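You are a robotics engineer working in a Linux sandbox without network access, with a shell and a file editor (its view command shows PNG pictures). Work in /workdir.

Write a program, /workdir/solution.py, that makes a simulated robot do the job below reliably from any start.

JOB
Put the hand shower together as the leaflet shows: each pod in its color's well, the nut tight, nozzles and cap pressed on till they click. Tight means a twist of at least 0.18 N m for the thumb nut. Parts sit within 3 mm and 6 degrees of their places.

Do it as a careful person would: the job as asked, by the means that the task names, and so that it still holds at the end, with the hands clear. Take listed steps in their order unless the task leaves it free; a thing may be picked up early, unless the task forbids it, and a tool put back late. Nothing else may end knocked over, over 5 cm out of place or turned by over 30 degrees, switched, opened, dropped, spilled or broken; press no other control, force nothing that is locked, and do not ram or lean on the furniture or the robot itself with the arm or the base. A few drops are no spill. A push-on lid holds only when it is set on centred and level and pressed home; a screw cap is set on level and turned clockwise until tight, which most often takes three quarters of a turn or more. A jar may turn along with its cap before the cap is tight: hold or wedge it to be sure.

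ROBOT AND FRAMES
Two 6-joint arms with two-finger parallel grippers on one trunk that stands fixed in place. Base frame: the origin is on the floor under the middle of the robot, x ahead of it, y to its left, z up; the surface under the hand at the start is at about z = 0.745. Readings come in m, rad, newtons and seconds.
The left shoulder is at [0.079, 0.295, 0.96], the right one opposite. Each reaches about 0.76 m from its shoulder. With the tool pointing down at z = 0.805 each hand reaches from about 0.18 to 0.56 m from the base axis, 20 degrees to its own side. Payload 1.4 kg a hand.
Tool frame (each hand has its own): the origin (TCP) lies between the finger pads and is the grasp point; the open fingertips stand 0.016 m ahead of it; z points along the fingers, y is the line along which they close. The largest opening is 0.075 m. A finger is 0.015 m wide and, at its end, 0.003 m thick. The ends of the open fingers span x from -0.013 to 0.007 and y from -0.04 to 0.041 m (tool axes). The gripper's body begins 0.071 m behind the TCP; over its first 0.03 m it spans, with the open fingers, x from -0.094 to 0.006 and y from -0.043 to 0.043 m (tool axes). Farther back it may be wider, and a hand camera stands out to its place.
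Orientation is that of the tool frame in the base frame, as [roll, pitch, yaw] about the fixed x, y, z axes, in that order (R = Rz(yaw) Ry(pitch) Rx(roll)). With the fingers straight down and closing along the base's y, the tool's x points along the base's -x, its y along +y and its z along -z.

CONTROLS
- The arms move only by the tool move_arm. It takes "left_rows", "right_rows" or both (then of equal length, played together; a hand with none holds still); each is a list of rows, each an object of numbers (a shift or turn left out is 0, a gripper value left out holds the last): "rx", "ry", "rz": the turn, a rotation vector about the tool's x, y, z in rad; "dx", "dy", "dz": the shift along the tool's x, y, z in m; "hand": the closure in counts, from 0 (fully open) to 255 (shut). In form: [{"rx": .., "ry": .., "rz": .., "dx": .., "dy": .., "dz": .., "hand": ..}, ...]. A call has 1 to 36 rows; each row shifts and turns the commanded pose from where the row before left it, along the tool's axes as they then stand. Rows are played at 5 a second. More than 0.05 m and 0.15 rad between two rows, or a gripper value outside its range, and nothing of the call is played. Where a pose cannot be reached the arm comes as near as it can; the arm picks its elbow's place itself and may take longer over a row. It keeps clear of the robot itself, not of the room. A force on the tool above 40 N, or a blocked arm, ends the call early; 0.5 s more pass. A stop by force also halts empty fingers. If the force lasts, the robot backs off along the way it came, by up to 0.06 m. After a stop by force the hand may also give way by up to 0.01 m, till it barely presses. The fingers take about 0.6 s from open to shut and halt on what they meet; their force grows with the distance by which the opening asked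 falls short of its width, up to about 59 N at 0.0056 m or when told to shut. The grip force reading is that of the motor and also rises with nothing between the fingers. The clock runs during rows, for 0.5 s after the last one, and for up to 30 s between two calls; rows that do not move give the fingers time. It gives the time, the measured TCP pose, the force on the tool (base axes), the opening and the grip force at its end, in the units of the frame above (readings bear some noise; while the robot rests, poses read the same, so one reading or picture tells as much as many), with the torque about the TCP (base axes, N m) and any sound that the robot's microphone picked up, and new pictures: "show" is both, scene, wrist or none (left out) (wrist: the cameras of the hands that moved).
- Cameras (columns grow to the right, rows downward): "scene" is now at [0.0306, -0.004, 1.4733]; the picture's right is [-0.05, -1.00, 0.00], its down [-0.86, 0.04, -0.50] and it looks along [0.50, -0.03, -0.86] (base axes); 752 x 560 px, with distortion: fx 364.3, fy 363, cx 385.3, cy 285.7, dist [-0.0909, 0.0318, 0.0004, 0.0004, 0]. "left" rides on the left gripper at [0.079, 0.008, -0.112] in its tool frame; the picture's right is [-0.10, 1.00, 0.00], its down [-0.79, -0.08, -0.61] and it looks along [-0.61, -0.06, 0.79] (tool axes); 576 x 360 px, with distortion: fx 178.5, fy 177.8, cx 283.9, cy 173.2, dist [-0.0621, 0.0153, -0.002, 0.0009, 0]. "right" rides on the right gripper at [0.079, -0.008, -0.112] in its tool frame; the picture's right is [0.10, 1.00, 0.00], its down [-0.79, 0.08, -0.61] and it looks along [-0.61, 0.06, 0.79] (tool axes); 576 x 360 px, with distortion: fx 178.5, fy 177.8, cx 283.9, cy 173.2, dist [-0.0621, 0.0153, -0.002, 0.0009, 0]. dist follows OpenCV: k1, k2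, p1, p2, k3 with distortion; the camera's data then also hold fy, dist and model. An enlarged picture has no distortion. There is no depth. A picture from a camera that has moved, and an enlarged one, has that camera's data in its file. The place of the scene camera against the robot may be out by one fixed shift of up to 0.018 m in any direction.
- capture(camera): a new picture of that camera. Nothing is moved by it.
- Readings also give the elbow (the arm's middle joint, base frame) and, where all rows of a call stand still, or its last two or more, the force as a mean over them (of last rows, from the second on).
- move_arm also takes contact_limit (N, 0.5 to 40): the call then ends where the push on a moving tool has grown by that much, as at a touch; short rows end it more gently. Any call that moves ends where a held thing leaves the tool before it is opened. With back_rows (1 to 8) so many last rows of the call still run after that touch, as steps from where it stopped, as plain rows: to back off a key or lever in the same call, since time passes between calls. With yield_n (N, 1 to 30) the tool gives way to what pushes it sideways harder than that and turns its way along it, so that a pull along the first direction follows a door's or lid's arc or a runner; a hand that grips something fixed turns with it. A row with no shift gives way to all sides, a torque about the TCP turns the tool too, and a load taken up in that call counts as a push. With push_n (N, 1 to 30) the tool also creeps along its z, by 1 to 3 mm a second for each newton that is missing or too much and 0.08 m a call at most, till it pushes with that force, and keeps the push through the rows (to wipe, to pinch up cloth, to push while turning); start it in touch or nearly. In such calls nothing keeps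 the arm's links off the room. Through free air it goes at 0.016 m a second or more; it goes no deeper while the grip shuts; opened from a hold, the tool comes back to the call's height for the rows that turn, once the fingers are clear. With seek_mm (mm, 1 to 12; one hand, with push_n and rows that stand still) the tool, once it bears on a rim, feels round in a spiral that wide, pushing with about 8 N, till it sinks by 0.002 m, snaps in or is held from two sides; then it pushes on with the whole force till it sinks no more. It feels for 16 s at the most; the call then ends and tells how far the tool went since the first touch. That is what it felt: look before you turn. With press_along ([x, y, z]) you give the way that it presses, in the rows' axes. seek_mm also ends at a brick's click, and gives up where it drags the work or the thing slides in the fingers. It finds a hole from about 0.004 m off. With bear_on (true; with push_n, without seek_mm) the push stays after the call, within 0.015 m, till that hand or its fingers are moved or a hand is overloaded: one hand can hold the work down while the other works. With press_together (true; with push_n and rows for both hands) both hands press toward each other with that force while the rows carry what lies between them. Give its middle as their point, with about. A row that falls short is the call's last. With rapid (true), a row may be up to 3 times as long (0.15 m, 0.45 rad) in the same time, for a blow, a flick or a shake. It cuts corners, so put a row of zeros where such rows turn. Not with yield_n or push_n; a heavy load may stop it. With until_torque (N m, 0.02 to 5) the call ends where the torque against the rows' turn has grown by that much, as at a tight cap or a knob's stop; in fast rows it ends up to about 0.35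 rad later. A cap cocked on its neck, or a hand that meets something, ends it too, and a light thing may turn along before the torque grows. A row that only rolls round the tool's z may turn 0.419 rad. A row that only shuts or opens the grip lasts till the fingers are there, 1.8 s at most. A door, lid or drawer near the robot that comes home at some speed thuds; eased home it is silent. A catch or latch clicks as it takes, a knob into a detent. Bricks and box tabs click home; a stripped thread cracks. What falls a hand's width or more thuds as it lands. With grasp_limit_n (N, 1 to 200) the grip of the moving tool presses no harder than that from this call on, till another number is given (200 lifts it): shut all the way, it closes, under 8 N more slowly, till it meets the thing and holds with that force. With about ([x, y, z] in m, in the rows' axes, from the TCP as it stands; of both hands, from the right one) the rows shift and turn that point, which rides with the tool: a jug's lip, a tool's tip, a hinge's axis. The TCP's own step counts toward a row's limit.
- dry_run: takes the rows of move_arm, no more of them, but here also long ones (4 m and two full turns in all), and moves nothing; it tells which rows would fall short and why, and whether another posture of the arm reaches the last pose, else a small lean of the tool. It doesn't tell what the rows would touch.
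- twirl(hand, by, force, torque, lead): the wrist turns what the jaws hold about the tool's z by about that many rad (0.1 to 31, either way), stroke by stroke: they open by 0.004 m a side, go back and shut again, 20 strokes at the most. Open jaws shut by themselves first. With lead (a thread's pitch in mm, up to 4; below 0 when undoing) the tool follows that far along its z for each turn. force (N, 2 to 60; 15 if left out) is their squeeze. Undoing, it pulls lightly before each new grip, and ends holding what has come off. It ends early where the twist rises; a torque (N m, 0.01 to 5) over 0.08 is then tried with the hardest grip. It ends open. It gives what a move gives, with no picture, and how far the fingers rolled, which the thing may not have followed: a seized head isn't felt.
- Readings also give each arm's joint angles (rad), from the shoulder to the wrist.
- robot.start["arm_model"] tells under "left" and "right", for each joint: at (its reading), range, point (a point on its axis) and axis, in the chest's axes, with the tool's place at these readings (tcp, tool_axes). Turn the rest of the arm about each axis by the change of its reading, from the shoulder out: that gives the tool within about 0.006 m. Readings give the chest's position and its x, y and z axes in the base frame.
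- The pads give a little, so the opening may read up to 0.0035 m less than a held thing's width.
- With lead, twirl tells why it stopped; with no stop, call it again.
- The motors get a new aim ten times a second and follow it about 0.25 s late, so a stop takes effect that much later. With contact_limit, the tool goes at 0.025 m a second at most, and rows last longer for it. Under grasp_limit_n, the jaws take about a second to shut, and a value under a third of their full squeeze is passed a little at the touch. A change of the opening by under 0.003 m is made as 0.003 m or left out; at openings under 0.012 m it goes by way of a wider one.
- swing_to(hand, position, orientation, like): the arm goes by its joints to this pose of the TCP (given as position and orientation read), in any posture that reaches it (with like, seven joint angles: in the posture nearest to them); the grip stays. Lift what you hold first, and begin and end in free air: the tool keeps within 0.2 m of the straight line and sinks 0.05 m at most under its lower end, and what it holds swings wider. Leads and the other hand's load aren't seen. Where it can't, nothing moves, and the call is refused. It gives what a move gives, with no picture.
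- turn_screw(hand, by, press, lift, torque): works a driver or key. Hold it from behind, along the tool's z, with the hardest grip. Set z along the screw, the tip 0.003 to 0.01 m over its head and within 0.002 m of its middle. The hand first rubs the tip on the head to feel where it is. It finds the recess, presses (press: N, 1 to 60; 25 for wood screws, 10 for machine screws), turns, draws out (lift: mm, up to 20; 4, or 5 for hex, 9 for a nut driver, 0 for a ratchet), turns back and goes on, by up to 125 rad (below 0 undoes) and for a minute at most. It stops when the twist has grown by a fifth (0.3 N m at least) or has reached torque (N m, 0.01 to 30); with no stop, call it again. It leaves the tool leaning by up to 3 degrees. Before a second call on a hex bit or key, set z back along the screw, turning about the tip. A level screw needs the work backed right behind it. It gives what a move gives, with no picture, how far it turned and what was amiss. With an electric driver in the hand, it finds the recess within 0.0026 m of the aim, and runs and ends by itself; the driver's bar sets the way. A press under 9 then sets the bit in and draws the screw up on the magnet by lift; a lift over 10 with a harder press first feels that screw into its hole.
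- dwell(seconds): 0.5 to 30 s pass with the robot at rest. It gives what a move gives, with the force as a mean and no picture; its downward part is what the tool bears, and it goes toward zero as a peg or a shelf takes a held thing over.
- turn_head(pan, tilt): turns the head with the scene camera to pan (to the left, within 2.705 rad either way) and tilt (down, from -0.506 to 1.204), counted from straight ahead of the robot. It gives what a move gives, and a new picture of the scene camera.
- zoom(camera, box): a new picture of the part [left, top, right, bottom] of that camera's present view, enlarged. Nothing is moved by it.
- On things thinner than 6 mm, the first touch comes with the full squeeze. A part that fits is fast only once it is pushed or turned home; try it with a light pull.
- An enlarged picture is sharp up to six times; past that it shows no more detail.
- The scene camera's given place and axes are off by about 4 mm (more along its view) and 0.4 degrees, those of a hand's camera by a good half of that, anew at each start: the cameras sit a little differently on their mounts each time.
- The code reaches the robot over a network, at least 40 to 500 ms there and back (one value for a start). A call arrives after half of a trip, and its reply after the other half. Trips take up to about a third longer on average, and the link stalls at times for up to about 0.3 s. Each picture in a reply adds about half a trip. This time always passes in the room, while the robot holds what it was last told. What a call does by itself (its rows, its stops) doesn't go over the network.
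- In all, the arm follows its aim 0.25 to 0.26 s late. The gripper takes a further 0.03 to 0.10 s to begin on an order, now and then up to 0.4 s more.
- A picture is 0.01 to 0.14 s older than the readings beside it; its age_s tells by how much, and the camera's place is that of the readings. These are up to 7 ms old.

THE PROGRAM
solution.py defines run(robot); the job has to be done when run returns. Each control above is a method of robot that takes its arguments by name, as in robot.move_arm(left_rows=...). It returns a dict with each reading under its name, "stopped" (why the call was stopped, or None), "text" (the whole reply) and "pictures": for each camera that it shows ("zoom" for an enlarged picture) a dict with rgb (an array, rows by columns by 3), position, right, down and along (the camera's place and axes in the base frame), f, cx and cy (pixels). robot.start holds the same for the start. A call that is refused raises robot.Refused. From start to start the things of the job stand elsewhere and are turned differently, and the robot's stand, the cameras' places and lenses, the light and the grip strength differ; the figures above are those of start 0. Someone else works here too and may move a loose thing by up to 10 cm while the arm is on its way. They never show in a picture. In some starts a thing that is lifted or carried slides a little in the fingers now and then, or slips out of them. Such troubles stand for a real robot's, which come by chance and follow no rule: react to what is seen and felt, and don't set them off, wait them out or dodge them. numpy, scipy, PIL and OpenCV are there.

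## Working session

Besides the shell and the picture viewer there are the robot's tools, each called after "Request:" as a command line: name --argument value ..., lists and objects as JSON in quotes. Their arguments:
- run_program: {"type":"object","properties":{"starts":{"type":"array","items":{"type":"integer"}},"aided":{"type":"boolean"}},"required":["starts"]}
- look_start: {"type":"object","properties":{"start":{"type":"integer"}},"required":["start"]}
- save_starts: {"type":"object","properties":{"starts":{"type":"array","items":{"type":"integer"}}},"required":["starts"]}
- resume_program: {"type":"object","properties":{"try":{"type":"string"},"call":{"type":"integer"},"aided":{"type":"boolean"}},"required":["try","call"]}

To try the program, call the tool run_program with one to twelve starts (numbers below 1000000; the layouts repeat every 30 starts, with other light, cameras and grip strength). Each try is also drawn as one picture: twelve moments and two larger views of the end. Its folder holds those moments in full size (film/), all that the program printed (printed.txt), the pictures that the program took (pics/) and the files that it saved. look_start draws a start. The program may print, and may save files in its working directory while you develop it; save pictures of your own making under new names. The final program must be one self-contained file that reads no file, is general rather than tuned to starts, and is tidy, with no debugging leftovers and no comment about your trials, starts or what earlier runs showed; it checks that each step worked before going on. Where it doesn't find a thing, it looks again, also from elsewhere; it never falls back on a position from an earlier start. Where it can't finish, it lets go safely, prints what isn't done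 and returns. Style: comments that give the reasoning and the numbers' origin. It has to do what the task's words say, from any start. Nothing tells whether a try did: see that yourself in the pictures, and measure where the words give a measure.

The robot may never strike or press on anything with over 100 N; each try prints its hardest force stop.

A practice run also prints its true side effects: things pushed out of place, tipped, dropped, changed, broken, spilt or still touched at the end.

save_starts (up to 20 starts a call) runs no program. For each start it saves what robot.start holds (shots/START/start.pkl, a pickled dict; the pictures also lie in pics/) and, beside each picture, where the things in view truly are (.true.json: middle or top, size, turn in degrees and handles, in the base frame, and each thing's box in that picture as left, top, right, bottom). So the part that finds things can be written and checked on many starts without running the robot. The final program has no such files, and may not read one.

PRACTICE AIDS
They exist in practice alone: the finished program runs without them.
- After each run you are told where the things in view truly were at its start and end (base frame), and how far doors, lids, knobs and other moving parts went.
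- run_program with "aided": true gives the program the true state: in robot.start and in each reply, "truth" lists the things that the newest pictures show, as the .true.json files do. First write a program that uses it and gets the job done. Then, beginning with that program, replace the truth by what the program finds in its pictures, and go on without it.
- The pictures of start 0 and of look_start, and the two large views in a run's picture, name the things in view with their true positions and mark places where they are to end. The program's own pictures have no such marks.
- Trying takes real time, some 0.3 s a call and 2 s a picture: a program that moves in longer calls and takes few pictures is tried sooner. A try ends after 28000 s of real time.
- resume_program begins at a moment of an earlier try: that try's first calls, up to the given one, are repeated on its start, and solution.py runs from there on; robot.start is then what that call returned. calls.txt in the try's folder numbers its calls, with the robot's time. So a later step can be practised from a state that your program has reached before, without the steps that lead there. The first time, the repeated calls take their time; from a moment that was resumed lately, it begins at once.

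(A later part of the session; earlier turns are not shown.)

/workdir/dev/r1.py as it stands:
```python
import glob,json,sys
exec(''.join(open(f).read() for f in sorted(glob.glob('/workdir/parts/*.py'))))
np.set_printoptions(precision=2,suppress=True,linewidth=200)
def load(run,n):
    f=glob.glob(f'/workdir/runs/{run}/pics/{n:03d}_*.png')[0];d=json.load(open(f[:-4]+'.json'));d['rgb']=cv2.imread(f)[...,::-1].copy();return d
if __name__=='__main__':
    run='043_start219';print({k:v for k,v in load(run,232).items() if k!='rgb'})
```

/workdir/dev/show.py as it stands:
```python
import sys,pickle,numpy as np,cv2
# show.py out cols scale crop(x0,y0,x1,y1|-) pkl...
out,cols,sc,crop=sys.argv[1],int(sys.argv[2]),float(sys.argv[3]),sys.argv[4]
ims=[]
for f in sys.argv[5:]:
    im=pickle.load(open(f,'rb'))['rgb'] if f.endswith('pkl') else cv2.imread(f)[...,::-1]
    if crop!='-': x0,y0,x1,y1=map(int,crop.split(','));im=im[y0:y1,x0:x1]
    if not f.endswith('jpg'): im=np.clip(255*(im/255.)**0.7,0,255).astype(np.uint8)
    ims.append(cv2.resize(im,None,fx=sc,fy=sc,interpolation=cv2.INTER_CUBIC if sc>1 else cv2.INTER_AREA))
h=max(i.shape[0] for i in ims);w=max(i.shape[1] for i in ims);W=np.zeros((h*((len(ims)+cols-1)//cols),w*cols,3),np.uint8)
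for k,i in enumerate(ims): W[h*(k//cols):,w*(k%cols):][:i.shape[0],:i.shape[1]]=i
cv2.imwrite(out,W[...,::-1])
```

```bash
cd /workdir && grep -n -E "find|seek|TRUTH|PRINT|measure white|recognise" runs/044_start9/log.txt | cut -c1-330 | head -70; ls runs/044_start9/pics | tr '\n' ' '; ls runs/044_start9/fit | tr '\n' ' '
```

```text
3:  9     8   find  14 spreader plate@[356.8 360.2] spacer ring@[393.8 128.1] rotor@[245.5 174.0] face plate@[ 512.6 -362.7] body@[472.5 -30.3] black pod@[495.7 190.3] orange pod@[305.6 -84.4] cap@[571.1  -3.8] thumb nut@[ 318.0 -234.1] nozzle@[319.7  -1.2] nozzle@[278.9  43.0] nozzle@[ 275.6 -184.8] white pod@[558.6 306.9] nozz
11: 23    43    find  14 spreader plate@[356.8 360.2] spacer ring@[393.9 128.1] rotor@[245.5 174.0] face plate@[ 512.5 -362.7] body@[472.7 -30.3] black pod@[495.7 190.3] orange pod@[305.6 -84.4] cap@[571.1  -3.8] thumb nut@[ 318.0 -234.1] nozzle@[319.7  -1.2] nozzle@[278.9  43.0] nozzle@[ 275.5 -184.8] nozzle@[ 260.6 -422.1] whi
21: 29    67      recognise False 0 -0
35: 42    91     recognise False 0 -15
61: 67   146     recognise False 0 0
62: 67   146     measure white pod q0.74 dx [ 0.6 -3.4  0.0 -0.4  2.5  6.2 -0.8 -0.6 -0.1] at [559.3 303.5] 0.0 err [ 0.1  1.1 -0.7 -1.6 -0.1 -0.1]
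64: 69   149    measure white pod q0.78 dx [ 0.0 -0.2 -0.0 -0.0  0.6  0.6 -0.1 -0.7  0.0] at [559.4 303.3] 0.0 err [ 0.1  1.6 -0.1 -1.7 -0.7 -0.0]
73: 77   164  PRINT Trouble: practice drop of the white pod, 0 mm off.
77: 88   176   find  13 spreader plate@[356.8 360.2] spacer ring@[393.8 128.1] rotor@[245.5 174.0] face plate@[ 512.5 -362.7] body@[366.8 -16.4] black pod@[495.7 190.3] orange pod@[305.6 -84.4] cap@[571.1  -3.8] thumb nut@[ 318.0 -234.1] nozzle@[257.9 -23.2] nozzle@[278.9  43.1] nozzle@[ 275.5 -184.8] nozzle@[ 260.7 -422.1]
78: 98   189   find  13 spreader plate@[356.8 359.1] spacer ring@[393.9 127.0] rotor@[245.7 172.9] face plate@[ 512.6 -363.9] body@[366.9 -17.5] black pod@[495.7 189.2] orange pod@[305.8 -85.6] cap@[571.0  -4.9] nozzle@[ 260.9 -423.4] thumb nut@[ 318.1 -235.4] nozzle@[258.1 -24.4] nozzle@[279.1  41.9] nozzle@[ 275.6 -185.9]
79:108   204   find  13 spreader plate@[357.0 361.5] spacer ring@[394.1 129.4] rotor@[245.7 175.2] face plate@[ 512.7 -361.6] body@[367.0 -15.2] black pod@[495.9 191.6] orange pod@[305.9 -83.2] cap@[571.3  -2.6] thumb nut@[ 318.1 -232.9] nozzle@[258.2 -22.0] nozzle@[ 275.8 -183.4] nozzle@[279.3  44.4] nozzle@[ 260.9 -420.7]
86:115   236    CHECKPOINT seek
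87:115   236    seek 0.3945115123324489 [391.1 -18.3 767.5] 107.28267168857992
88:115   236    TRUTH [('hand shower body', [0.368, -0.093, 0.783]), ('white filter pod', [0.391, -0.02, 0.768])]
89:115   236    PRINT Seen: the white pod has fallen on the body.
94:118   261       measure white pod q0.42 dx [ 0.1 -0.0 -1.1 -0.0  0.0 -0.6 -0.0  0.0  0.0] at [391.2 -18.3] 12.2 err [ 1.3 -1.0 -4.6  1.0 -1.9  2.4]
96:120   264      measure white pod q0.29 dx [-0.6  0.3  0.4  0.7 -0.4 -0.2  0.0  0.0 -0.0] at [391.2 -18.3] 12.2 err [ 1.3 -1.0 -4.6  1.0 -1.9  2.4]
101:120   264  PRINT Trouble: the white pod is not where it was.
105:131   278   find  13 spreader plate@[356.7 360.2] spacer ring@[393.8 128.1] rotor@[245.5 174.1] face plate@[ 512.5 -362.7] body@[366.7 -16.3] black pod@[495.7 190.3] orange pod@[305.6 -84.4] cap@[571.0  -3.7] thumb nut@[ 317.9 -234.1] nozzle@[278.9  43.1] nozzle@[ 260.6 -422.1] nozzle@[257.9 -23.0] nozzle@[ 275.6 -184.7]
106:141   291   find  13 spreader plate@[356.9 359.0] spacer ring@[393.9 126.9] rotor@[245.7 172.8] body@[366.8 -17.5] face plate@[ 512.6 -363.9] black pod@[495.8 189.1] orange pod@[305.8 -85.7] cap@[571.1  -5.0] nozzle@[ 260.8 -423.5] thumb nut@[ 318.1 -235.5] nozzle@[258.1 -24.5] nozzle@[279.2  41.8] nozzle@[ 275.6 -186.0]
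107:151   306   find  13 spreader plate@[357.0 361.5] spacer ring@[394.2 129.3] rotor@[245.7 175.1] face plate@[ 512.8 -361.6] body@[367.1 -15.2] black pod@[495.9 191.5] orange pod@[305.9 -83.2] cap@[571.4  -2.6] thumb nut@[ 318.2 -233.0] nozzle@[258.2 -22.0] nozzle@[ 275.8 -183.5] nozzle@[279.3  44.3] nozzle@[ 260.9 -420.8]
114:158   339    CHECKPOINT seek
115:158   339    seek 0.3910185506138269 [390.7 -17.1 769.2] 106.98728307845879
116:158   339    TRUTH [('hand shower body', [0.368, -0.093, 0.783]), ('white filter pod', [0.391, -0.02, 0.768])]
117:158   339    PRINT Seen: the white pod has fallen on the body.
122:161   366       measure white pod q0.44 dx [-0.5 -0.1 -2.4  0.3  0.0  0.2  0.0  0.0  0.1] at [390.2 -17.2] 10.5 err [ 1.7  0.3 -3.9  0.7 -1.8  2.3]
124:163   369      measure white pod q0.36 dx [-0.2  0.4 -0.9  0.3 -0.5 -0.1 -0.0 -0.0  0.0] at [390.0 -16.8] 9.6 err [ 2.0 -0.2 -4.1  0.7 -1.9  2.3]
135:174   387      recognise False 90 75
136:174   387      measure white pod q0.68 dx [-0.4  0.3  1.7  0.7 -0.6  2.0 -0.7  0.8 -0.2] at [ 438.5 -108.2] 77.0 err [ 2.7 -0.8 -2.0  0.0 -1.0  2.1]
141:179   407       recognise False 90 77
142:179   407       measure white pod q0.77 dx [ 0.1  0.5  0.4 -0.3 -1.2  7.7  1.1  1.7 -0.2] at [ 438.5 -108.2] 77.0 err [-0.2  1.8 -4.8 -1.5 -0.0  0.2]
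148:179   407  PRINT Trouble: the white pod is not where it was.
152:190   422   find  14 spreader plate@[356.7 360.2] spacer ring@[393.8 128.1] rotor@[245.4 174.0] face plate@[ 512.5 -362.6] body@[366.6 -16.2] black pod@[495.7 190.3] orange pod@[305.6 -84.4] cap@[571.0  -3.8] thumb nut@[ 317.9 -234.1] nozzle@[278.8  43.1] nozzle@[257.9 -23.2] nozzle@[ 275.5 -184.7] nozzle@[ 260.6 -422.1] whi
159:197   454    CHECKPOINT seek
160:197   454    seek 0.3294169883525948 [363.6 -87.9 754.1] 94.54840663579182
161:197   454    TRUTH [('hand shower body', [0.368, -0.093, 0.783]), ('white filter pod', [0.441, -0.109, 0.759])]
162:197   454    PRINT Seen: the white pod has fallen on the body.
169:197   454  PRINT Trouble: there is no way to move the white pod.
172:208   496   find  14 spreader plate@[356.8 360.2] spacer ring@[393.8 128.1] rotor@[245.4 174.0] face plate@[ 512.5 -362.7] body@[366.6 -16.2] black pod@[495.7 190.3] orange pod@[305.6 -84.4] cap@[571.0  -3.8] thumb nut@[ 317.9 -234.1] nozzle@[278.8  43.1] nozzle@[257.9 -23.2] nozzle@[ 275.5 -184.7] nozzle@[ 260.7 -422.1] whi
179:215   527    CHECKPOINT seek
180:215   527    seek 0.3100127279271241 [387.4 -18.6 784.6] 61.05376009015092
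181:215   527    TRUTH [('hand shower body', [0.368, -0.093, 0.783]), ('white filter pod', [0.441, -0.109, 0.759])]
182:215   527    PRINT Seen: the white pod has fallen on the body.
189:215   527  PRINT Trouble: there is no way to move the white pod.
192:226   561   find  14 spreader plate@[356.7 360.2] spacer ring@[393.8 128.1] rotor@[245.4 174.0] face plate@[ 512.5 -362.7] body@[366.6 -16.2] black pod@[495.7 190.3] orange pod@[305.6 -84.4] cap@[571.0  -3.8] thumb nut@[ 317.9 -234.1] nozzle@[278.8  43.1] nozzle@[257.9 -23.2] nozzle@[ 260.7 -422.1] nozzle@[ 275.6 -184.7] whi
199:233   593    CHECKPOINT seek
200:233   593    seek 0.3249271229866207 [334.2 -23.0 770.8] 145.37539685044473
201:233   593    TRUTH [('hand shower body', [0.368, -0.093, 0.783]), ('white filter pod', [0.441, -0.109, 0.759])]
202:233   593    PRINT Seen: the white pod has fallen on the body.
209:233   593  PRINT Trouble: there is no way to move the white pod.
212:244   636   find  14 spreader plate@[356.7 360.2] spacer ring@[393.8 128.1] rotor@[245.4 174.0] face plate@[ 512.5 -362.7] body@[366.6 -16.2] black pod@[495.6 190.3] orange pod@[305.6 -84.4] cap@[571.0  -3.8] thumb nut@[ 317.9 -234.1] nozzle@[278.8  43.1] nozzle@[257.9 -23.2] nozzle@[ 275.5 -184.7] nozzle@[ 260.6 -422.1] whi
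219:251   666    CHECKPOINT seek
220:251   666    seek 0.27726022347193835 [351.8   3.3 749.4] 27.847487986408268
221:251   666    TRUTH [('hand shower body', [0.368, -0.093, 0.783]), ('white filter pod', [0.441, -0.109, 0.759])]
227:257   700      recognise False 90 77
228:257   700      measure white pod q0.77 dx [-0.2  0.2  0.5  0.6 -0.7  8.1  1.1  1.7  0.0] at [ 440.2 -108.0] 77.1 err [-0.2  1.8 -4.8 -1.5 -0.0  0.2]
233:257   700  PRINT Trouble: the white pod is not where it was.
236:260   706  PRINT practice time is over
237:261   714  PRINT The hand shower is assembled.
000_left.json 000_left.png 000_right.json 000_right.png 000_scene.json 000_scene.png 004_scene.json 004_scene.png 005_zoom.json 005_zoom.png 006_zoom.json 006_zoom.png 007_zoom.json 007_zoom.png 008_zoom.json 008_zoom.png 009_zoom.json 009_zoom.png 010_zoom.json 010_zoom.png 016_zoom.json 016_zoom.png 018_zoom.json 018_zoom.png 021_scene.json 021_scene.png 022_zoom.json 022_zoom.png 023_zoom.json 023_zoom.png 024_zoom.json 024_zoom.png 025_zoom.json 025_zoom.png 026_zoom.json 026_zoom.png 027_zoom.json 027_zoom.png 033_zoom.json 033_zoom.png 035_zoom.json 035_zoom.png 038_zoom.json 038_zoom.png 041_zoom.json 041_zoom.png 044_zoom.json 044_zoom.png 051_zoom.json 051_zoom.png 058_zoom.json 058_zoom.png 060_zoom.json 060_zoom.png 063_zoom.json 063_zoom.png 066_zoom.json 066_zoom.png 069_zoom.json 069_zoom.png 076_zoom.json 076_zoom.png 083_zoom.json 083_zoom.png 085_zoom.json 085_zoom.png 089_zoom.json 089_zoom.png 091_zoom.json 091_zoom.png 092_zoom.json 092_zoom.png 101_scene.json 101_scene.png 102_zoom.json 102_zoom.png 103_zoom.json 103_zoom.png 104_zoom.json 104_zoom.png 105_zoom.json 105_zoom.png 106_zoom.json 106_zoom.png 107_zoom.json 107_zoom.png 108_scene.json 108_scene.png 109_zoom.json 109_zoom.png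 110_zoom.json 110_zoom.png 111_zoom.json 111_zoom.png 112_zoom.json 112_zoom.png 113_zoom.json 113_zoom.png 114_zoom.json 114_zoom.png 115_zoom.json 115_zoom.png 116_zoom.json 116_zoom.png 117_zoom.json 117_zoom.png 118_scene.json 118_scene.png 119_zoom.json 119_zoom.png 120_zoom.json 120_zoom.png 121_zoom.json 121_zoom.png 122_zoom.json 122_zoom.png 123_zoom.json 123_zoom.png 124_zoom.json 124_zoom.png 125_zoom.json 125_zoom.png 126_zoom.json 126_zoom.png 127_zoom.json 127_zoom.png 132_zoom.json 132_zoom.png 136_zoom.json 136_zoom.png 140_zoom.json 140_zoom.png 142_zoom.json 142_zoom.png 148_scene.json 148_scene.png 149_zoom.json 149_zoom.png 150_zoom.json 150_zoom.png 151_zoom.json 151_zoom.png 152_zoom.json 152_zoom.png 153_zoom.json 153_zoom.png 154_zoom.json 154_zoom.png 155_scene.json 155_scene.png 156_zoom.json 156_zoom.png 157_zoom.json 157_zoom.png 158_zoom.json 158_zoom.png 159_zoom.json 159_zoom.png 160_zoom.json 160_zoom.png 161_zoom.json 161_zoom.png 162_zoom.json 162_zoom.png 163_zoom.json 163_zoom.png 164_zoom.json 164_zoom.png 165_scene.json 165_scene.png 166_zoom.json 166_zoom.png 167_zoom.json 167_zoom.png 168_zoom.json 168_zoom.png 169_zoom.json 169_zoom.png 170_zoom.json 170_zoom.png 171_zoom.json 171_zoom.png 172_zoom.json 172_zoom.png 173_zoom.json 173_zoom.png 174_zoom.json 174_zoom.png 179_zoom.json 179_zoom.png 182_zoom.json 182_zoom.png 186_zoom.json 186_zoom.png 188_zoom.json 188_zoom.png 191_zoom.json 191_zoom.png 193_zoom.json 193_zoom.png 200_zoom.json 200_zoom.png 206_zoom.json 206_zoom.png 211_scene.json 211_scene.png 212_zoom.json 212_zoom.png 213_zoom.json 213_zoom.png 214_zoom.json 214_zoom.png 215_zoom.json 215_zoom.png 216_zoom.json 216_zoom.png 217_zoom.json 217_zoom.png 221_zoom.json 221_zoom.png 225_zoom.json 225_zoom.png 231_scene.json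 231_scene.png 232_zoom.json 232_zoom.png 233_zoom.json 233_zoom.png 234_zoom.json 234_zoom.png 235_zoom.json 235_zoom.png 236_zoom.json 236_zoom.png 237_zoom.json 237_zoom.png 241_zoom.json 241_zoom.png 245_zoom.json 245_zoom.png 251_scene.json 251_scene.png 252_zoom.json 252_zoom.png 253_zoom.json 253_zoom.png 254_zoom.json 254_zoom.png 255_zoom.json 255_zoom.png 256_zoom.json 256_zoom.png 257_zoom.json 257_zoom.png 261_zoom.json 261_zoom.png 265_zoom.json 265_zoom.png 271_scene.json 271_scene.png 272_zoom.json 272_zoom.png 273_zoom.json 273_zoom.png 274_zoom.json 274_zoom.png 275_zoom.json 275_zoom.png 276_zoom.json 276_zoom.png 277_zoom.json 277_zoom.png 281_zoom.json 281_zoom.png 284_zoom.json 284_zoom.png 291_zoom.json 291_zoom.png 013.jpg 013.pkl 015.jpg 015.pkl 027.jpg 027.pkl 029.jpg 029.pkl 031.jpg 031.pkl 034.jpg 034.pkl 036.jpg 036.pkl 042.jpg 042.pkl 047.jpg 047.pkl 049.jpg 049.pkl 051.jpg 051.pkl 054.jpg 054.pkl 056.jpg 056.pkl 062.jpg 062.pkl 067.jpg 067.pkl 069.jpg 069.pkl 072.jpg 072.pkl 074.jpg 074.pkl 075.jpg 075.pkl 112.jpg 112.pkl 115.jpg 115.pkl 118.jpg 118.pkl 120.jpg 120.pkl 155.jpg 155.pkl 158.jpg 158.pkl 161.jpg 161.pkl 163.jpg 163.pkl 166.jpg 166.pkl 168.jpg 168.pkl 174.jpg 174.pkl 179.jpg 179.pkl 194.jpg 194.pkl 197.jpg 197.pkl 212.jpg 212.pkl 215.jpg 215.pkl 230.jpg 230.pkl 233.jpg 233.pkl 248.jpg 248.pkl 251.jpg 251.pkl 257.jpg 257.pkl view009.jpg view023.jpg view088.jpg view098.jpg view108.jpg view131.jpg view141.jpg view151.jpg view190.jpg view208.jpg view226.jpg view244.jpg 
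```

```bash
cd /workdir && grep -n -E "find|seek|TRUTH|PRINT|measure white|recognise" runs/044_start0/log.txt | cut -c1-230 | head -50; cat dev/r3.py
```

```text
3:  9    11   find  14 spreader plate@[654.0 387.1] spacer ring@[600.2 208.5] rotor@[376.6 438.3] face plate@[ 433.4 -378.7] body@[501.9  -1.6] black pod@[409.6 204.7] orange pod@[331.5 175.4] cap@[ 686.1 -294.0] white pod@[307.3 
11: 23    46    find  14 spreader plate@[654.0 387.1] spacer ring@[600.3 208.5] rotor@[376.6 438.3] body@[501.9  -1.7] face plate@[ 433.4 -378.7] black pod@[409.6 204.7] orange pod@[331.5 175.3] cap@[ 686.2 -293.9] white pod@[307.
40: 50   117     recognise False 0 0
41: 50   117     measure white pod q0.80 dx [-1.0 -4.8 -0.0  2.4 11.9 -4.0  1.8  1.0 -0.0] at [306.3   7.9] -0.0 err [ 6.6  7.0 -4.0  1.8  1.0 -0.0]
43: 52   120    measure white pod q0.68 dx [-0.1 -0.3 -0.0  0.5  0.7 -0.5  0.4 -0.3 -0.0] at [306.2   7.6] -0.0 err [ 7.1  7.8 -4.6  2.2  0.7 -0.1]
53: 61   137  PRINT Trouble: practice drop of the white pod, 14 mm off.
56: 71   147   find  14 spreader plate@[654.0 387.1] spacer ring@[600.3 208.5] rotor@[376.6 438.3] face plate@[ 433.4 -378.7] body@[395.0  25.7] black pod@[409.6 204.7] orange pod@[331.5 175.3] white pod@[635.6  22.4] cap@[ 686.2 
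63: 75   169      recognise True 180 0
64: 75   169      measure white pod q0.79 dx [ 0.8 -0.6 -0.0 -2.0  1.5  1.9  1.1 -0.5  0.2] at [636.4  21.8] -0.0 err [ 4.0 11.3 -1.9  3.2 -0.2 -0.1]
69: 75   169  PRINT Seen: the white pod lies 180 degrees from upright.
75: 78   175      recognise False 180 -0
76: 78   175      measure white pod q0.72 dx [-1.3 -1.3  0.0  1.2  1.2 -1.0 -0.3  0.0  0.2] at [635.1  20.5] -0.0 err [ 5.1 12.5 -2.9  2.9 -0.2  0.0]
78: 80   179     measure white pod q0.63 dx [ 0.7  0.7 -0.0 -1.8 -2.0 -0.4 -0.2  0.1  0.1] at [635.8  21.2] -0.1 err [ 3.3 10.5 -3.3  2.7 -0.0  0.1]
80: 82   182     measure white pod q0.61 dx [ 0.1 -0.1 -0.0  0.0  0.1 -0.2 -0.1  0.1  0.0] at [635.9  21.1] -0.1 err [ 3.3 10.5 -3.5  2.6  0.0  0.1]
90: 93   201     recognise False 90 -120
91: 93   201     measure white pod q0.76 dx [-0.2 -0.5 -0.2  0.4  1.8  0.6  0.1 -0.4 -0.3] at [452.7 128.9] -120.2 err [ 3.7 12.3 -2.8  2.7 -0.3 -0.2]
95: 96   209      recognise True 90 135
96: 96   209      measure white pod q0.49 dx [ 2.2  0.4  6.5 -3.6 -0.6  4.7 -1.2  0.6  0.2] at [454.9 129.4] 141.5 err [ 0.1 11.7  1.9  1.5  0.3  0.0]
101: 96   209  PRINT Seen: the white pod lies 90 degrees from upright.
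107: 99   220      recognise True 90 240
108: 99   220      measure white pod q0.78 dx [-0.4 -0.9  1.3  0.8  1.5 -4.7  0.7 -0.6  0.1] at [454.5 128.4] 241.3 err [ 0.9 13.2 -2.8  2.2 -0.4  0.2]
113: 99   220  PRINT Seen: the white pod lies 90 degrees from upright.
120:105   240      recognise False 90 241
121:105   240      measure white pod q0.73 dx [-1.0 -1.2  0.2  1.3  1.8  3.2  0.6 -0.1 -0.2] at [454.5 128.4] 241.3 err [ 4.0 -4.5 -4.9  3.1 -1.7 -0.2]
126:105   240  PRINT Trouble: the white pod is not where it was.
130:116   254   find  14 spreader plate@[654.0 387.1] spacer ring@[600.3 208.5] rotor@[376.6 438.3] face plate@[ 433.4 -378.7] body@[395.0  25.7] black pod@[409.6 204.7] orange pod@[331.5 175.3] cap@[ 686.2 -293.9] nozzle@[ 292.1 
137:124   287    CHECKPOINT seek
138:124   287    seek 0.3539648814835623 [423.3  23.2 741.9] 167.87502868551138
139:124   287    TRUTH [('hand shower body', [0.405, -0.05, 0.783]), ('white filter pod', [0.453, 0.119, 0.759])]
140:124   287    PRINT Seen: the white pod has fallen on the body.
147:124   287  PRINT Trouble: there is no way to move the white pod.
150:134   327   find  14 spreader plate@[654.0 387.1] spacer ring@[600.3 208.5] rotor@[376.6 438.3] face plate@[ 433.4 -378.7] body@[395.0  25.8] black pod@[409.6 204.7] orange pod@[331.5 175.3] cap@[ 686.2 -293.9] nozzle@[ 292.1 
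157:142   361    CHECKPOINT seek
158:142   361    seek 0.3041805969776322 [356.1  19.6 750.8] 149.3456244660803
159:142   361    TRUTH [('hand shower body', [0.405, -0.05, 0.783]), ('white filter pod', [0.453, 0.119, 0.759])]
160:142   361    PRINT Seen: the white pod has fallen on the body.
167:142   361  PRINT Trouble: there is no way to move the white pod.
170:152   401   find  14 spreader plate@[654.0 387.1] spacer ring@[600.3 208.5] rotor@[376.6 438.3] face plate@[ 433.4 -378.7] body@[395.0  25.7] black pod@[409.6 204.7] orange pod@[331.5 175.3] cap@[ 686.2 -294.0] nozzle@[ 292.1 
177:160   434    CHECKPOINT seek
178:160   434    seek 0.3183540352263602 [422.0  24.2 762.6] 12.540455252722671
179:160   434    TRUTH [('hand shower body', [0.405, -0.05, 0.783]), ('white filter pod', [0.453, 0.119, 0.759])]
180:160   434    PRINT Seen: the white pod has fallen on the body.
185:163   455       measure white pod q0.49 dx [-4.0  4.7 -1.3  2.1 -2.4  2.4 -0.0 -0.1  0.5] at [418.0  28.9] 64.7 err [ 7.5  9.0 -2.5  2.2  0.3  2.1]
187:165   458      measure white pod q0.37 dx [-0.1 -0.1  0.9  0.1  0.2  0.2  0.0 -0.0 -0.0] at [417.9  28.7] 65.6 err [ 7.6  9.2 -2.3  2.2  0.2  2.1]
190:168   464      measure white pod q0.36 dx [-0.3 -0.3 -0.5  0.2  0.2  0.1 -0.0 -0.0  0.0] at [417.6  28.4] 65.0 err [ 7.8  9.4 -2.2  2.2  0.2  2.1]
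197:170   470  PRINT Trouble: the white pod is not in the fingers.
201:181   481   find  14 spreader plate@[654.0 387.1] spacer ring@[600.3 208.5] rotor@[376.6 438.3] face plate@[ 433.4 -378.7] body@[394.9  25.7] black pod@[409.6 204.7] orange pod@[331.5 175.3] cap@[ 686.2 -293.9] nozzle@[ 292.1 
208:189   517    CHECKPOINT seek
209:189   517    seek 0.3416746810595109 [423.3  25.6 760.9] 13.325230592510554
210:189   517    TRUTH [('hand shower body', [0.405, -0.05, 0.783]), ('white filter pod', [0.453, 0.119, 0.759])]
exec(open('/workdir/dev/r1.py').read().split("if __name__")[0])
import re,pickle,os,collections
K={k.name:k for k in ORDER}
out=collections.defaultdict(list)
for run in sorted(glob.glob('/workdir/runs/041_*')+glob.glob('/workdir/runs/034_*')+glob.glob('/workdir/runs/032_*')):
    prev=''
    for l in open(run+'/log.txt'):
        m=re.match(r'\s*(\d+)\s+\d+\s+measure (white pod|black pod|orange pod|thumb nut|nozzle|cap) q(\S+)',l)
        if m and 'recognise' in prev and float(m[3])>0.3:
            f=run+'/fit/%03d.pkl'%int(m[1])
            if os.path.exists(f):
                d=pickle.load(open(f,'rb'));T=d['rec'][-1]['T'];k=K[m[2]]
                P=Picture(dict(rgb=d['rgb'],right=(1,0,0),down=(0,1,0),along=(0,0,1),position=(0,0,0),f=d['f'][0],cx=d['c'][0],cy=d['c'][1]))
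                px=P.project(apply(T,k.shape.skin()));c=px.mean(0)
                inside=P.tint(c+(px-c)*0.7);beside=P.tint(c+(px-c)*1.7)
                out[k.name].append((*(inside/beside),os.path.basename(run),m[1]))
        prev=l
for k,v in out.items():
    a=np.array([x[:3] for x in v]);b=a.mean(1);h=a/b[:,None];due=np.array(K[k].colour)
    print(k,len(v),'bright',np.percentile(b,[0,2,10,50,90,98,100]),'hue miss',np.percentile(np.linalg.norm(h-due/due.mean(),axis=1),[50,90,98,100]),'sat',np.percentile(np.linalg.norm(h-1,axis=1),[0,2,50,98,100]),v[b.argmin()][3:],v[b.argmax()][3:])
```

```bash
cd /workdir && ./py dev/show.py v/a.png 3 1 - runs/044_start9/fit/179.jpg runs/044_start0/fit/105.jpg runs/044_start9/fit/118.jpg runs/044_start9/fit/120.jpg runs/044_start0/fit/163.jpg runs/044_start0/fit/168.jpg; ls -la v/a.png
```

```text
-rw-r--r-- 1 agent agent 1408610 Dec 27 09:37 v/a.png
```

View /workdir/v/a.png

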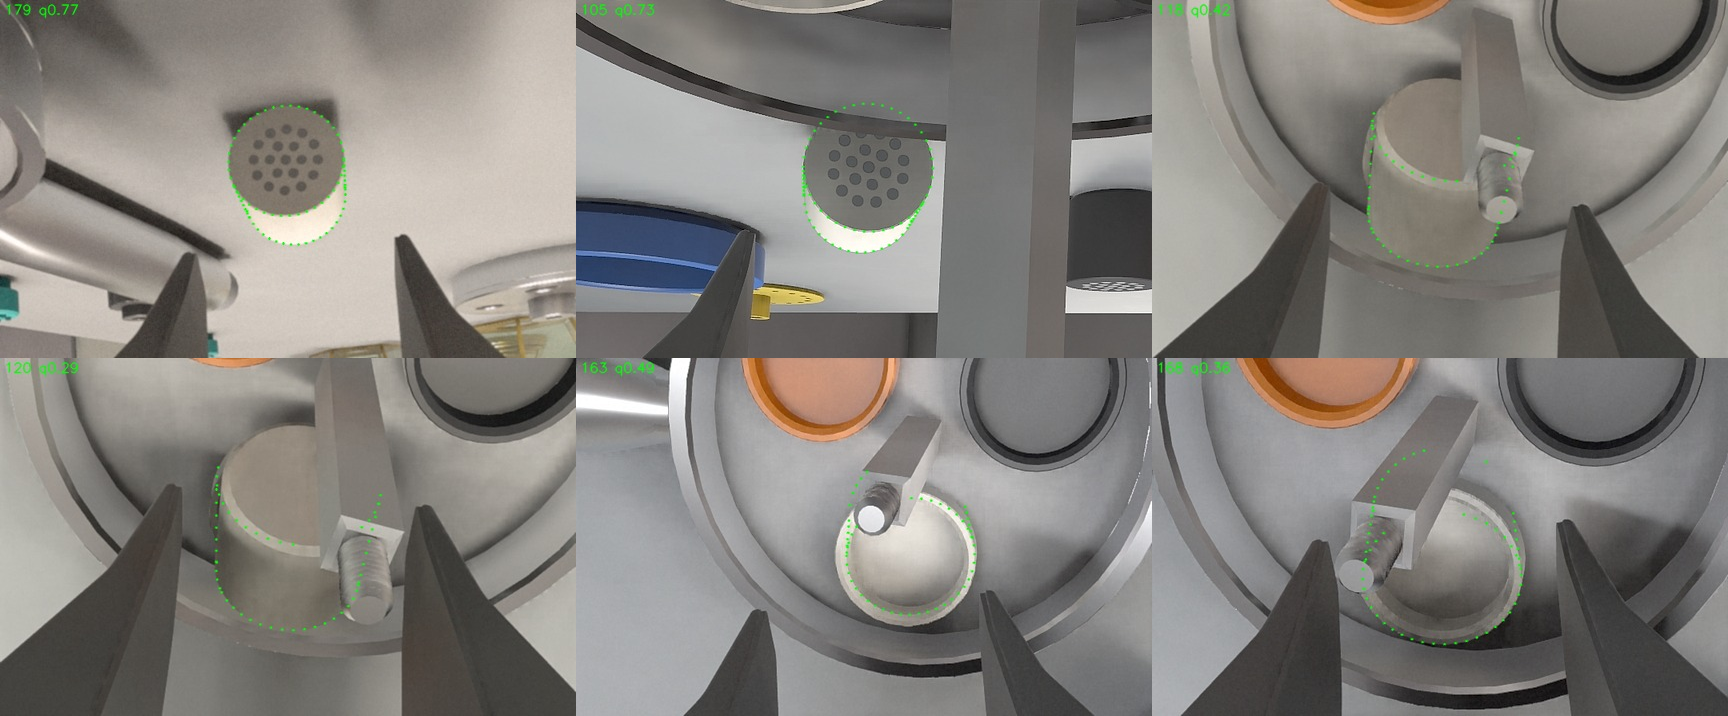

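```bash
cd /workdir && for s in 10 17; do echo == $s; grep -n -E "seek|TRUTH|PRINT|take |travel|!! (travel|approach|take|put|drag)|descend" runs/044_start$s/log.txt | grep -v CHECKP | cut -c1-200 | awk '/practice drop/{f=1} f' | head -44; done
```

```text
== 10
119:110   200  PRINT Trouble: practice drop of the nozzle, 20 mm off.
128:143   241    travel right to [ 298.0 -102.4  130.0] tcp[ 297.2 -100.7  130.0] F[-0.3 -0.4 -0.2] Mz 0.01 w 48.8
130:146   251    travel right to [ 297.4 -100.0  130.0] tcp[298.1 -99.8 135.0] F[0.7 0.2 0.6] Mz -0.02 w 74.8
133:148   252    seek 0.5652060602189901 [307.7 -67.4 809.9] 0.7089505092353734
134:148   252    TRUTH [('hand shower body', [0.29, -0.028, 0.783]), ('spray nozzle', [0.39, 0.051, 0.754]), ('spray nozzle', [0.319, -0.068, 0.808]), ('spray nozzle', [0.62, -0.03, 0.754]), ('spray n
135:148   252    PRINT Seen: the nozzle has fallen on the body.
137:148   252     take right nozzle@[307.7 -67.4]/0 (3.405,0,1)
139:149   273       travel right to [307.9 -66.9 111.8] tcp[305.9 -66.7 111.0] F[-0.7  0.2 -0.1] Mz -0.02 w 74.8
147:157   285      travel right to [ 440.6 -124.5   74.9] tcp[ 441.5 -124.0   75.1] foot[ 441.0 -124.4   50.1] lean 0.2 F[-1.0  0.1 -0.6] Mz 0.01 w 19.7
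155:164   293   take right nozzle@[ 441.4 -123.8] (-1.128,0,1)
157:165   296     travel right to [ 442.3 -123.4   57.5] tcp[ 442.8 -121.4   58.4] F[ 0.4 -0.1 -0.3] Mz 0.03 w 28.7
167:172   305   !! take Stopped('stopped in row 7 (right hand): the held thing left the tool; the commanded pose is now the measured one')
169:172   305  PRINT Trouble: stopped in row 7 (right hand): the held thing left the tool; the commanded pose is now the measured one.
175:183   316   take right nozzle@[ 441.8 -122.8] (0.9717,0,1)
177:185   332     travel right to [ 442.3 -122.0   57.5] tcp[ 442.2 -119.7   61.2] F[-2.5 -2.0 -0.2] Mz -0.01 w 10.0
187:194   346   travel right to [285.1 -69.8 115.2] tcp[285.5 -69.7 114.1] foot[285.3 -69.5  87.8] lean 0.3 F[ 0.5  0.2 -0.5] Mz -0.01 w 19.8
213:210   373   PRINT The nozzle has clicked.
216:210   373   take right nozzle@[382.9  51.1] (-0.2149,0,1)
218:211   380     travel right to [383.9  50.9  57.5] tcp[384.8  51.2  59.3] F[0.6 0.4 0.4] Mz -0.01 w 29.6
234:226   404   travel right to [ 265.7 -113.0  115.4] tcp[ 265.8 -112.5  114.6] foot[ 265.7 -112.0   88.1] lean 0.1 F[-0.8 -1.2 -1.3] Mz -0.02 w 19.8
239:230   408  PRINT Trouble: practice drop of the nozzle, 5 mm off.
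248:263   451    travel right to [ 297.9 -102.5  130.0] tcp[ 296.4 -101.5  128.0] F[-0.3 -0.6  0.0] Mz 0.05 w 48.8
250:266   461    travel right to [ 298.5 -102.2  130.0] tcp[ 297.6 -104.0  128.6] F[-0.3 -0.6  0.1] Mz 0.02 w 74.8
253:268   462    seek 0.5358944992516967 [ 264.3 -111.7  806.3] 41.57642523572929
254:268   462    TRUTH [('hand shower body', [0.29, -0.028, 0.783]), ('spray nozzle', [0.273, -0.108, 0.805]), ('spray nozzle', [0.299, -0.066, 0.802]), ('spray nozzle', [0.62, -0.03, 0.754]), ('spray
255:268   462    PRINT Seen: the nozzle has fallen on the body.
257:268   462     take right nozzle@[ 264.3 -111.7]/41 (0.08222,0.5585,1)
259:269   485       travel right to [ 257.1 -104.3  106.4] tcp[ 257.5 -103.6  107.7] F[-0.1 -1.0  0.2] Mz 0.04 w 74.8
263:273   489     !! take Stopped('the right arm fell short')
267:273   489  PRINT Trouble: the right arm fell short.
276:307   540    travel right to [ 297.9 -102.4  130.0] tcp[ 298.5 -102.3  131.8] F[1.5 0.1 0.0] Mz 0.01 w 44.8
278:310   549    travel right to [ 298.3 -103.4  130.0] tcp[ 298.2 -105.7  129.8] F[ 1.0  1.1 -0.3] Mz 0.07 w 74.8
281:312   550    seek 0.5254720163943152 [ 264.0 -113.2  806.2] 41.65671348589704
282:312   550    TRUTH [('hand shower body', [0.29, -0.028, 0.783]), ('spray nozzle', [0.273, -0.108, 0.805]), ('spray nozzle', [0.299, -0.066, 0.802]), ('spray nozzle', [0.62, -0.03, 0.754]), ('spray
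283:312   550    PRINT Seen: the nozzle has fallen on the body.
285:312   550     take right nozzle@[ 264.0 -113.2]/41 (0.0606,0.5585,1)
287:313   573       travel right to [ 256.4 -106.3  106.3] tcp[ 257.3 -106.3  108.1] F[-0.9 -0.6 -0.2] Mz -0.03 w 74.8
291:317   577     !! take Stopped('the right arm fell short')
295:317   577  PRINT Trouble: the right arm fell short.
304:351   628    travel right to [ 297.9 -102.5  130.0] tcp[ 298.0 -101.0  129.8] F[1.1 0.0 0.8] Mz 0.01 w 44.8
306:354   638    travel right to [ 298.1 -104.0  130.0] tcp[ 298.8 -104.5  134.7] F[-0.6 -0.9  1.0] Mz -0.03 w 74.8
309:356   639    seek 0.5337301090709552 [ 264.0 -114.5  806.3] 41.78581870632119
310:356   639    TRUTH [('hand shower body', [0.29, -0.028, 0.783]), ('spray nozzle', [0.273, -0.108, 0.805]), ('spray nozzle', [0.299, -0.066, 0.802]), ('spray nozzle', [0.62, -0.03, 0.754]), ('spray
311:356   639    PRINT Seen: the nozzle has fallen on the body.
== 17
54: 64   132  PRINT Trouble: practice drop of the spacer ring, 30 mm off.
63: 98   193    travel left to [328.0  46.1 130.0] tcp[328.7  44.9 129.8] F[-0.2  0.5  0.2] Mz 0.00 w 37.8
65:101   203    travel left to [325.9  49.6 130.0] tcp[325.9  48.0 131.5] F[ 0.0  0.3 -0.4] Mz 0.01 w 74.7
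68:103   204    seek 0.44000889090769524 [301.8  68.8 776.0] 25.51212901210502
69:103   204    TRUTH [('hand shower body', [0.353, 0.105, 0.783]), ('spacer ring', [0.292, 0.061, 0.775])]
70:103   204    PRINT Seen: the spacer ring has fallen on the body.
72:103   204     take right spacer ring@[301.8  68.8]/25 (-2.504,0,-1)
74:106   236       travel right to [282.0  33.7  88.7] tcp[281.4  32.5  86.1] F[ 0.1 -0.5  0.1] Mz 0.02 w 17.0
78:110   240     !! take Stopped('the right arm fell short')
82:110   240  PRINT Trouble: the right arm fell short.
91:144   307    travel left to [327.9  46.1 130.0] tcp[327.8  45.6 128.5] F[0.1 0.8 0.1] Mz 0.00 w 74.7
93:147   316    travel left to [324.3  51.0 130.0] tcp[324.3  49.3 130.9] F[-1.2  0.6 -0.5] Mz 0.00 w 74.7
96:149   318    seek 0.3770918952906389 [303.7  67.8 775.9] 22.618028128040606
97:149   318    TRUTH [('hand shower body', [0.353, 0.105, 0.783]), ('spacer ring', [0.292, 0.061, 0.775])]
98:149   318    PRINT Seen: the spacer ring has fallen on the body.
100:149   318     take right spacer ring@[303.7  67.8]/22 (0.3608,0,1)
103:154   356       !! travel Stopped('the right arm fell short')
104:154   356      !! approach Stopped('the right arm fell short')
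105:154   356     !! take Stopped('the right arm fell short')
109:154   356  PRINT Trouble: the right arm fell short.
118:189   426    travel left to [328.0  46.1 130.0] tcp[327.9  44.9 129.9] F[ 0.0  0.1 -1.5] Mz 0.01 w 74.7
120:192   436    travel left to [323.4  51.4 130.0] tcp[323.4  49.7 131.8] F[-1.0  0.2  0.0] Mz 0.01 w 74.7
123:194   437    seek 0.379663831785 [297.5  74.2 775.8] 22.970854423659315
124:194   437    TRUTH [('hand shower body', [0.353, 0.105, 0.783]), ('spacer ring', [0.292, 0.061, 0.775])]
125:194   437    PRINT Seen: the spacer ring has fallen on the body.
127:194   437     take left spacer ring@[297.5  74.2]/22 (-3.749,0,1)
129:195   463       travel left to [330.4  99.5  86.9] tcp[331.9  98.8  89.8] F[ 0.5  0.1 -0.1] Mz 0.03 w 74.7
137:203   481      travel left to [411.7 -68.7  71.8] tcp[411.2 -68.1  72.5] foot[454.3 -94.5  50.5] lean 0.4 F[ 0.1  0.3 -0.3] Mz -0.02 w 8.6
143:210   489   take right spacer ring@[457.2 -95.0] (3.375,0,1)
145:213   508     travel right to [434.1 -50.3  57.5] tcp[436.1 -49.5  59.3] F[1.6 1.3 0.2] Mz 0.02 w 41.9
155:224   528   travel right to [285.9  69.2 107.7] tcp[284.2  69.7 107.7] foot[328.5  45.7  88.7] lean 0.2 F[-0.4 -1.5 -0.6] Mz -0.01 w 9.1
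180:238   549   take left rotor@[323.7 -43.4] (-0.9626,0,1)
182:241   566     travel left to [324.3 -44.2  57.5] tcp[320.9 -42.9  56.8] F[-1.3  2.9  0.4] Mz 0.03 w 17.8
190:250   582   travel left to [327.5  53.9 109.2] tcp[326.4  55.1 106.5] foot[326.2  55.4  86.4] lean 0.6 F[-1.0  1.1 -1.1] Mz 0.01 w 45.4
195:254   587  PRINT Trouble: practice drop of the rotor, 0 mm off.
204:288   656    travel left to [327.4  45.7 130.0] tcp[326.6  45.8 128.5] F[-0.7  1.5 -1.2] Mz 0.01 w 74.6
206:291   666    travel left to [326.9  50.1 130.0] tcp[327.5  48.6 131.0] F[-0.2  0.1  0.0] Mz 0.00 w 74.6
209:293   667    seek 0.30349250838827163 [330.6  48.2 767.1] 0.5982006161576203
210:293   667    TRUTH [('hand shower body', [0.353, 0.105, 0.783]), ('rotor', [0.319, 0.04, 0.765])]
211:293   667    PRINT Seen: the rotor has fallen on the body.
213:293   667     take left rotor@[330.6  48.2]/0 (-2.024,0,1)
215:294   676       travel left to [331.4  47.8  71.6] tcp[332.9  48.1  70.7] F[ 0.3  1.1 -1.0] Mz 0.00 w 74.6
224:303   695      travel left to [410.7 -49.6  69.1] tcp[409.3 -49.9  67.3] foot[408.5 -50.2  48.2] lean 0.4 F[ 1.2 -2.3  0.2] Mz -0.01 w 45.0
230:310   704   take right rotor@[410.3 -52.3] (-1.962,0,1)
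```

```bash
cd /workdir && for s in 6 13 2; do echo == $s; grep -n -E "seek|TRUTH|PRINT|take |ferry " runs/044_start$s/log.txt | grep -v -E 'CHECKP|!!' | cut -c1-210 | awk '/practice drop/{f=1} f' | head -30; done
```

```text
== 6
157:141   286  PRINT Trouble: practice drop of the nozzle, 0 mm off.
172:179   346    seek 0.23263871997935295 [374.7 -46.6 790.6] 143.14546527751483
173:179   346    TRUTH [('hand shower body', [0.341, -0.151, 0.783]), ('spray nozzle', [0.506, -0.259, 0.754]), ('spray nozzle', [-0.361, -1.263, 0.016]), ('spray nozzle', [0.668, -0.014, 0.754]), ('spray nozzl
174:179   346   take right nozzle@[ 516.9 -263.9] (0.0999,0,1)
208:203   414   PRINT The nozzle has clicked.
211:203   414   take right nozzle@[ 568.4 -256.1] (1.675,0,1)
228:217   444  PRINT Trouble: practice drop of the nozzle, 8 mm off.
242:255   506    seek 0.44710895690237984 [328.7 -72.4 806.4] 49.54627203277951
243:255   506    TRUTH [('hand shower body', [0.341, -0.151, 0.783]), ('spray nozzle', [0.363, -0.044, 0.802]), ('spray nozzle', [-0.361, -1.263, 0.016]), ('spray nozzle', [0.668, -0.014, 0.754]), ('spray nozzl
244:255   506    PRINT Seen: the nozzle has fallen on the body.
245:255   506    ferry nozzle@[328.7 -72.4]/49 (left,right)
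251:255   506  PRINT Trouble: there is no way to move the nozzle.
264:292   592    seek 0.46064630180280963 [328.9 -73.1 806.1] 48.77540453152986
265:292   592    TRUTH [('hand shower body', [0.341, -0.151, 0.783]), ('spray nozzle', [0.363, -0.044, 0.802]), ('spray nozzle', [-0.361, -1.263, 0.016]), ('spray nozzle', [0.668, -0.014, 0.754]), ('spray nozzl
266:292   592    PRINT Seen: the nozzle has fallen on the body.
267:292   592    ferry nozzle@[328.9 -73.1]/48 (left,right)
273:292   592  PRINT Trouble: there is no way to move the nozzle.
286:329   679    seek 0.35980937892186104 [329.5 -74.7 805.9] 48.502038085783525
287:329   679    TRUTH [('hand shower body', [0.341, -0.151, 0.783]), ('spray nozzle', [0.363, -0.044, 0.802]), ('spray nozzle', [-0.361, -1.263, 0.016]), ('spray nozzle', [0.668, -0.014, 0.754]), ('spray nozzl
288:329   679    PRINT Seen: the nozzle has fallen on the body.
289:329   679    ferry nozzle@[329.5 -74.7]/48 (left,right)
295:329   679  PRINT Trouble: there is no way to move the nozzle.
297:331   701  PRINT practice time is over
298:332   709  PRINT The hand shower is assembled.
== 13
77: 83   176  PRINT Trouble: practice drop of the spacer ring, 12 mm off.
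90:120   242    seek 0.4827302488175418 [361.9 -73.9 777.2] 7.9211369233749105
91:120   242    TRUTH [('hand shower body', [0.358, -0.136, 0.783]), ('spacer ring', [0.352, -0.069, 0.775])]
92:120   242    PRINT Seen: the spacer ring has fallen on the body.
93:120   242    ferry spacer ring@[361.9 -73.9]/7 (left,right)
94:120   242     take right spacer ring@[361.9 -73.9]/7 (-1.501,0,-1)
111:137   289   take right spacer ring@[ 503.7 -230.3] (2.265,0,-1)
141:158   322   take left spreader plate@[551.1 336.5] (0.06614,0,1)
155:173   356  PRINT Trouble: practice drop of the spreader plate, 14 mm off.
169:211   428    seek 0.3276377879687959 [360.2 -70.4 795.6] 3.149926707356457
170:211   428    TRUTH [('hand shower body', [0.358, -0.136, 0.783]), ('spreader plate', [0.429, -0.032, 0.773])]
171:211   428    PRINT Seen: the spreader plate has fallen on the body.
172:211   428    ferry spreader plate@[360.2 -70.4]/3 (left,right)
173:211   428     take right spreader plate@[360.2 -70.4]/3 (0.5476,0,1)
191:223   463  PRINT Trouble: stopped in row 6 (right hand): the held thing left the tool; the commanded pose is now the measured one.
196:233   473   take right spreader plate@[457.0 -50.2] (-0.199,0,1)
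230:257   530   take left rotor@[362.4 104.0] (-0.6156,0,1)
245:273   566  PRINT Trouble: practice drop of the rotor, 22 mm off.
259:311   634    seek 0.2032982518415924 [360.1 -45.0 781.7] 25.569425324164207
260:311   634    TRUTH [('hand shower body', [0.34, -0.137, 0.783]), ('rotor', [0.345, -0.036, 0.785])]
272:360   722  PRINT Trouble: the rotor is not to be seen.
274:362   739  PRINT practice time is over
275:363   742  PRINT The hand shower is assembled.
== 2
88: 80   144  PRINT Trouble: practice drop of the black pod, 20 mm off.
93: 90   152   ferry black pod@[ 379.1 -600.8]/90 (left)
98: 90   152  PRINT Trouble: there is no way to move the black pod.
103: 97   183   ferry black pod@[ 379.3 -601.1]/90 (left)
108: 97   183  PRINT Trouble: there is no way to move the black pod.
113:104   215   ferry black pod@[ 379.1 -600.8]/90 (left)
118:104   215  PRINT Trouble: there is no way to move the black pod.
123:111   247   ferry black pod@[ 378.9 -600.6]/90 (left)
128:111   247  PRINT Trouble: there is no way to move the black pod.
133:118   279   ferry black pod@[ 379.1 -600.9]/90 (left)
138:118   279  PRINT Trouble: there is no way to move the black pod.
143:125   311   ferry black pod@[ 379.0 -600.8]/90 (left)
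148:125   311  PRINT Trouble: there is no way to move the black pod.
153:132   343   ferry black pod@[ 379.1 -600.9]/90 (left)
158:132   343  PRINT Trouble: there is no way to move the black pod.
163:139   375   ferry black pod@[ 379.0 -600.8]/90 (left)
168:139   375  PRINT Trouble: there is no way to move the black pod.
173:146   407   ferry black pod@[ 379.2 -600.9]/90 (left)
178:146   407  PRINT Trouble: there is no way to move the black pod.
183:153   439   ferry black pod@[ 379.2 -600.9]/90 (left)
188:153   439  PRINT Trouble: there is no way to move the black pod.
193:160   470   ferry black pod@[ 378.9 -600.7]/90 (left)
198:160   470  PRINT Trouble: there is no way to move the black pod.
203:167   502   ferry black pod@[ 379.2 -600.9]/90 (left)
208:167   502  PRINT Trouble: there is no way to move the black pod.
213:174   534   ferry black pod@[ 379.2 -600.9]/90 (left)
218:174   534  PRINT Trouble: there is no way to move the black pod.
223:181   566   ferry black pod@[ 379.0 -600.7]/90 (left)
228:181   566  PRINT Trouble: there is no way to move the black pod.
233:188   598   ferry black pod@[ 379.1 -600.8]/90 (left)
```

```bash
cd /workdir && sed -n 80,92p runs/044_start2/log.txt | cut -c1-500; tail -5 runs/044_start2/printed.txt | cut -c1-300; ./py dev/show.py v/a.png 2 1 - runs/044_start2/fit/view090.jpg runs/044_start2/film.png; cat dev/lib.py
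```

```text
 73   135    shut tcp[249.0 -80.7  28.8] F[-0.2  1.3  0.1] Mz -0.01 w 26.6
 74   137    move to [249.0 -80.7  73.8] tcp[249.3 -80.3  71.9] foot[248.8 -79.7  43.1] lean 0.0 F[ 0.9  0.8 -1.4] Mz -0.01 w 26.6
 75   137    feel q0.71 dx [-0.5  0.2 -0.1 -0.1 -0.1 -0.0] grip [ 0.3  0.2 28.6]
 76   140   travel left to [292.6  78.2 117.6] tcp[291.6  76.5 120.4] foot[291.5  76.6  91.8] lean 0.4 F[-0.6  0.3  0.1] Mz 0.03 w 26.6
 77   140   feel q0.70 dx [-0.5 -0.0  0.6  0.0  1.1 -0.0] grip [ 0.2  0.2 29.2]
 78   140   measure body q0.68 dx [ 1.0  1.4  0.8 -0.8 -1.1  1.9 -0.0 -0.1 -0.2] at [312.1  59.0] -77.2 err [ 4.4  6.0 -2.3  3.2 -0.8  0.6]
 79   143   move to [285.9  61.1 118.2] tcp[285.6  60.9 119.0] foot[285.7  60.7  89.8] lean 0.1 F[ 1.3 -0.6 -0.3] Mz -0.04 w 26.6
 80   144  !! assemble Stopped('practice drop of the black pod, 20 mm off')
 80   144  PRINT Trouble: practice drop of the black pod, 20 mm off.
 80   144  withdraw
 82   145  survey
 90   152   find  13 spreader plate@[276.9 235.7] spacer ring@[538.2 233.8] rotor@[531.9 429.8] face plate@[ 527.8 -288.2] body@[312.6  60.8] orange pod@[356.9 458.7] nozzle@[ 363.8 -280.9] cap@[ 258.3 -238.9] thumb nut@[397.8 -24.4] nozzle@[298.7 -47.6] nozzle@[ 356.1 -210.9] nozzle@[356.7 128.3] black pod@[ 379.1 -600.8]/90
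 90   152  assemble
Trouble: there is no way to move the black pod.
Trouble: there is no way to move the black pod.
Trouble: there is no way to move the black pod.
Trouble: there is no way to move the black pod.
Not done: black pod, orange pod, spacer ring, spreader plate, rotor, face plate, thumb nut, nozzle, nozzle, nozzle, nozzle, cap, tightening the nut
import glob,pickle,sys,json
exec(''.join(open(f).read() for f in sorted(glob.glob('/workdir/parts/*.py'))))
np.set_printoptions(precision=3,suppress=True,linewidth=200)
say=lambda *a:None;handstate=lambda h:''
_src=open('/workdir/dev/trace.py').read()
exec(_src[_src.index('_KINDS='):_src.index('def checkpoint')])
def load(path):
    d=pickle.load(open(path,'rb'))
    class R:
        start=d['start']
        class Refused(Exception): pass
    job=Job(R);memo={h.side:h for h in job.hands}
    for k,e in d['job'].items():
        v=_dec(e,memo)
        if k=='table': vars(job.table).update(vars(v))
        else: setattr(job,k,v)
    for h,hd in zip(job.hands,d['hands']): vars(h).update({k:_dec(e,memo) for k,e in hd.items()})
    return job
```

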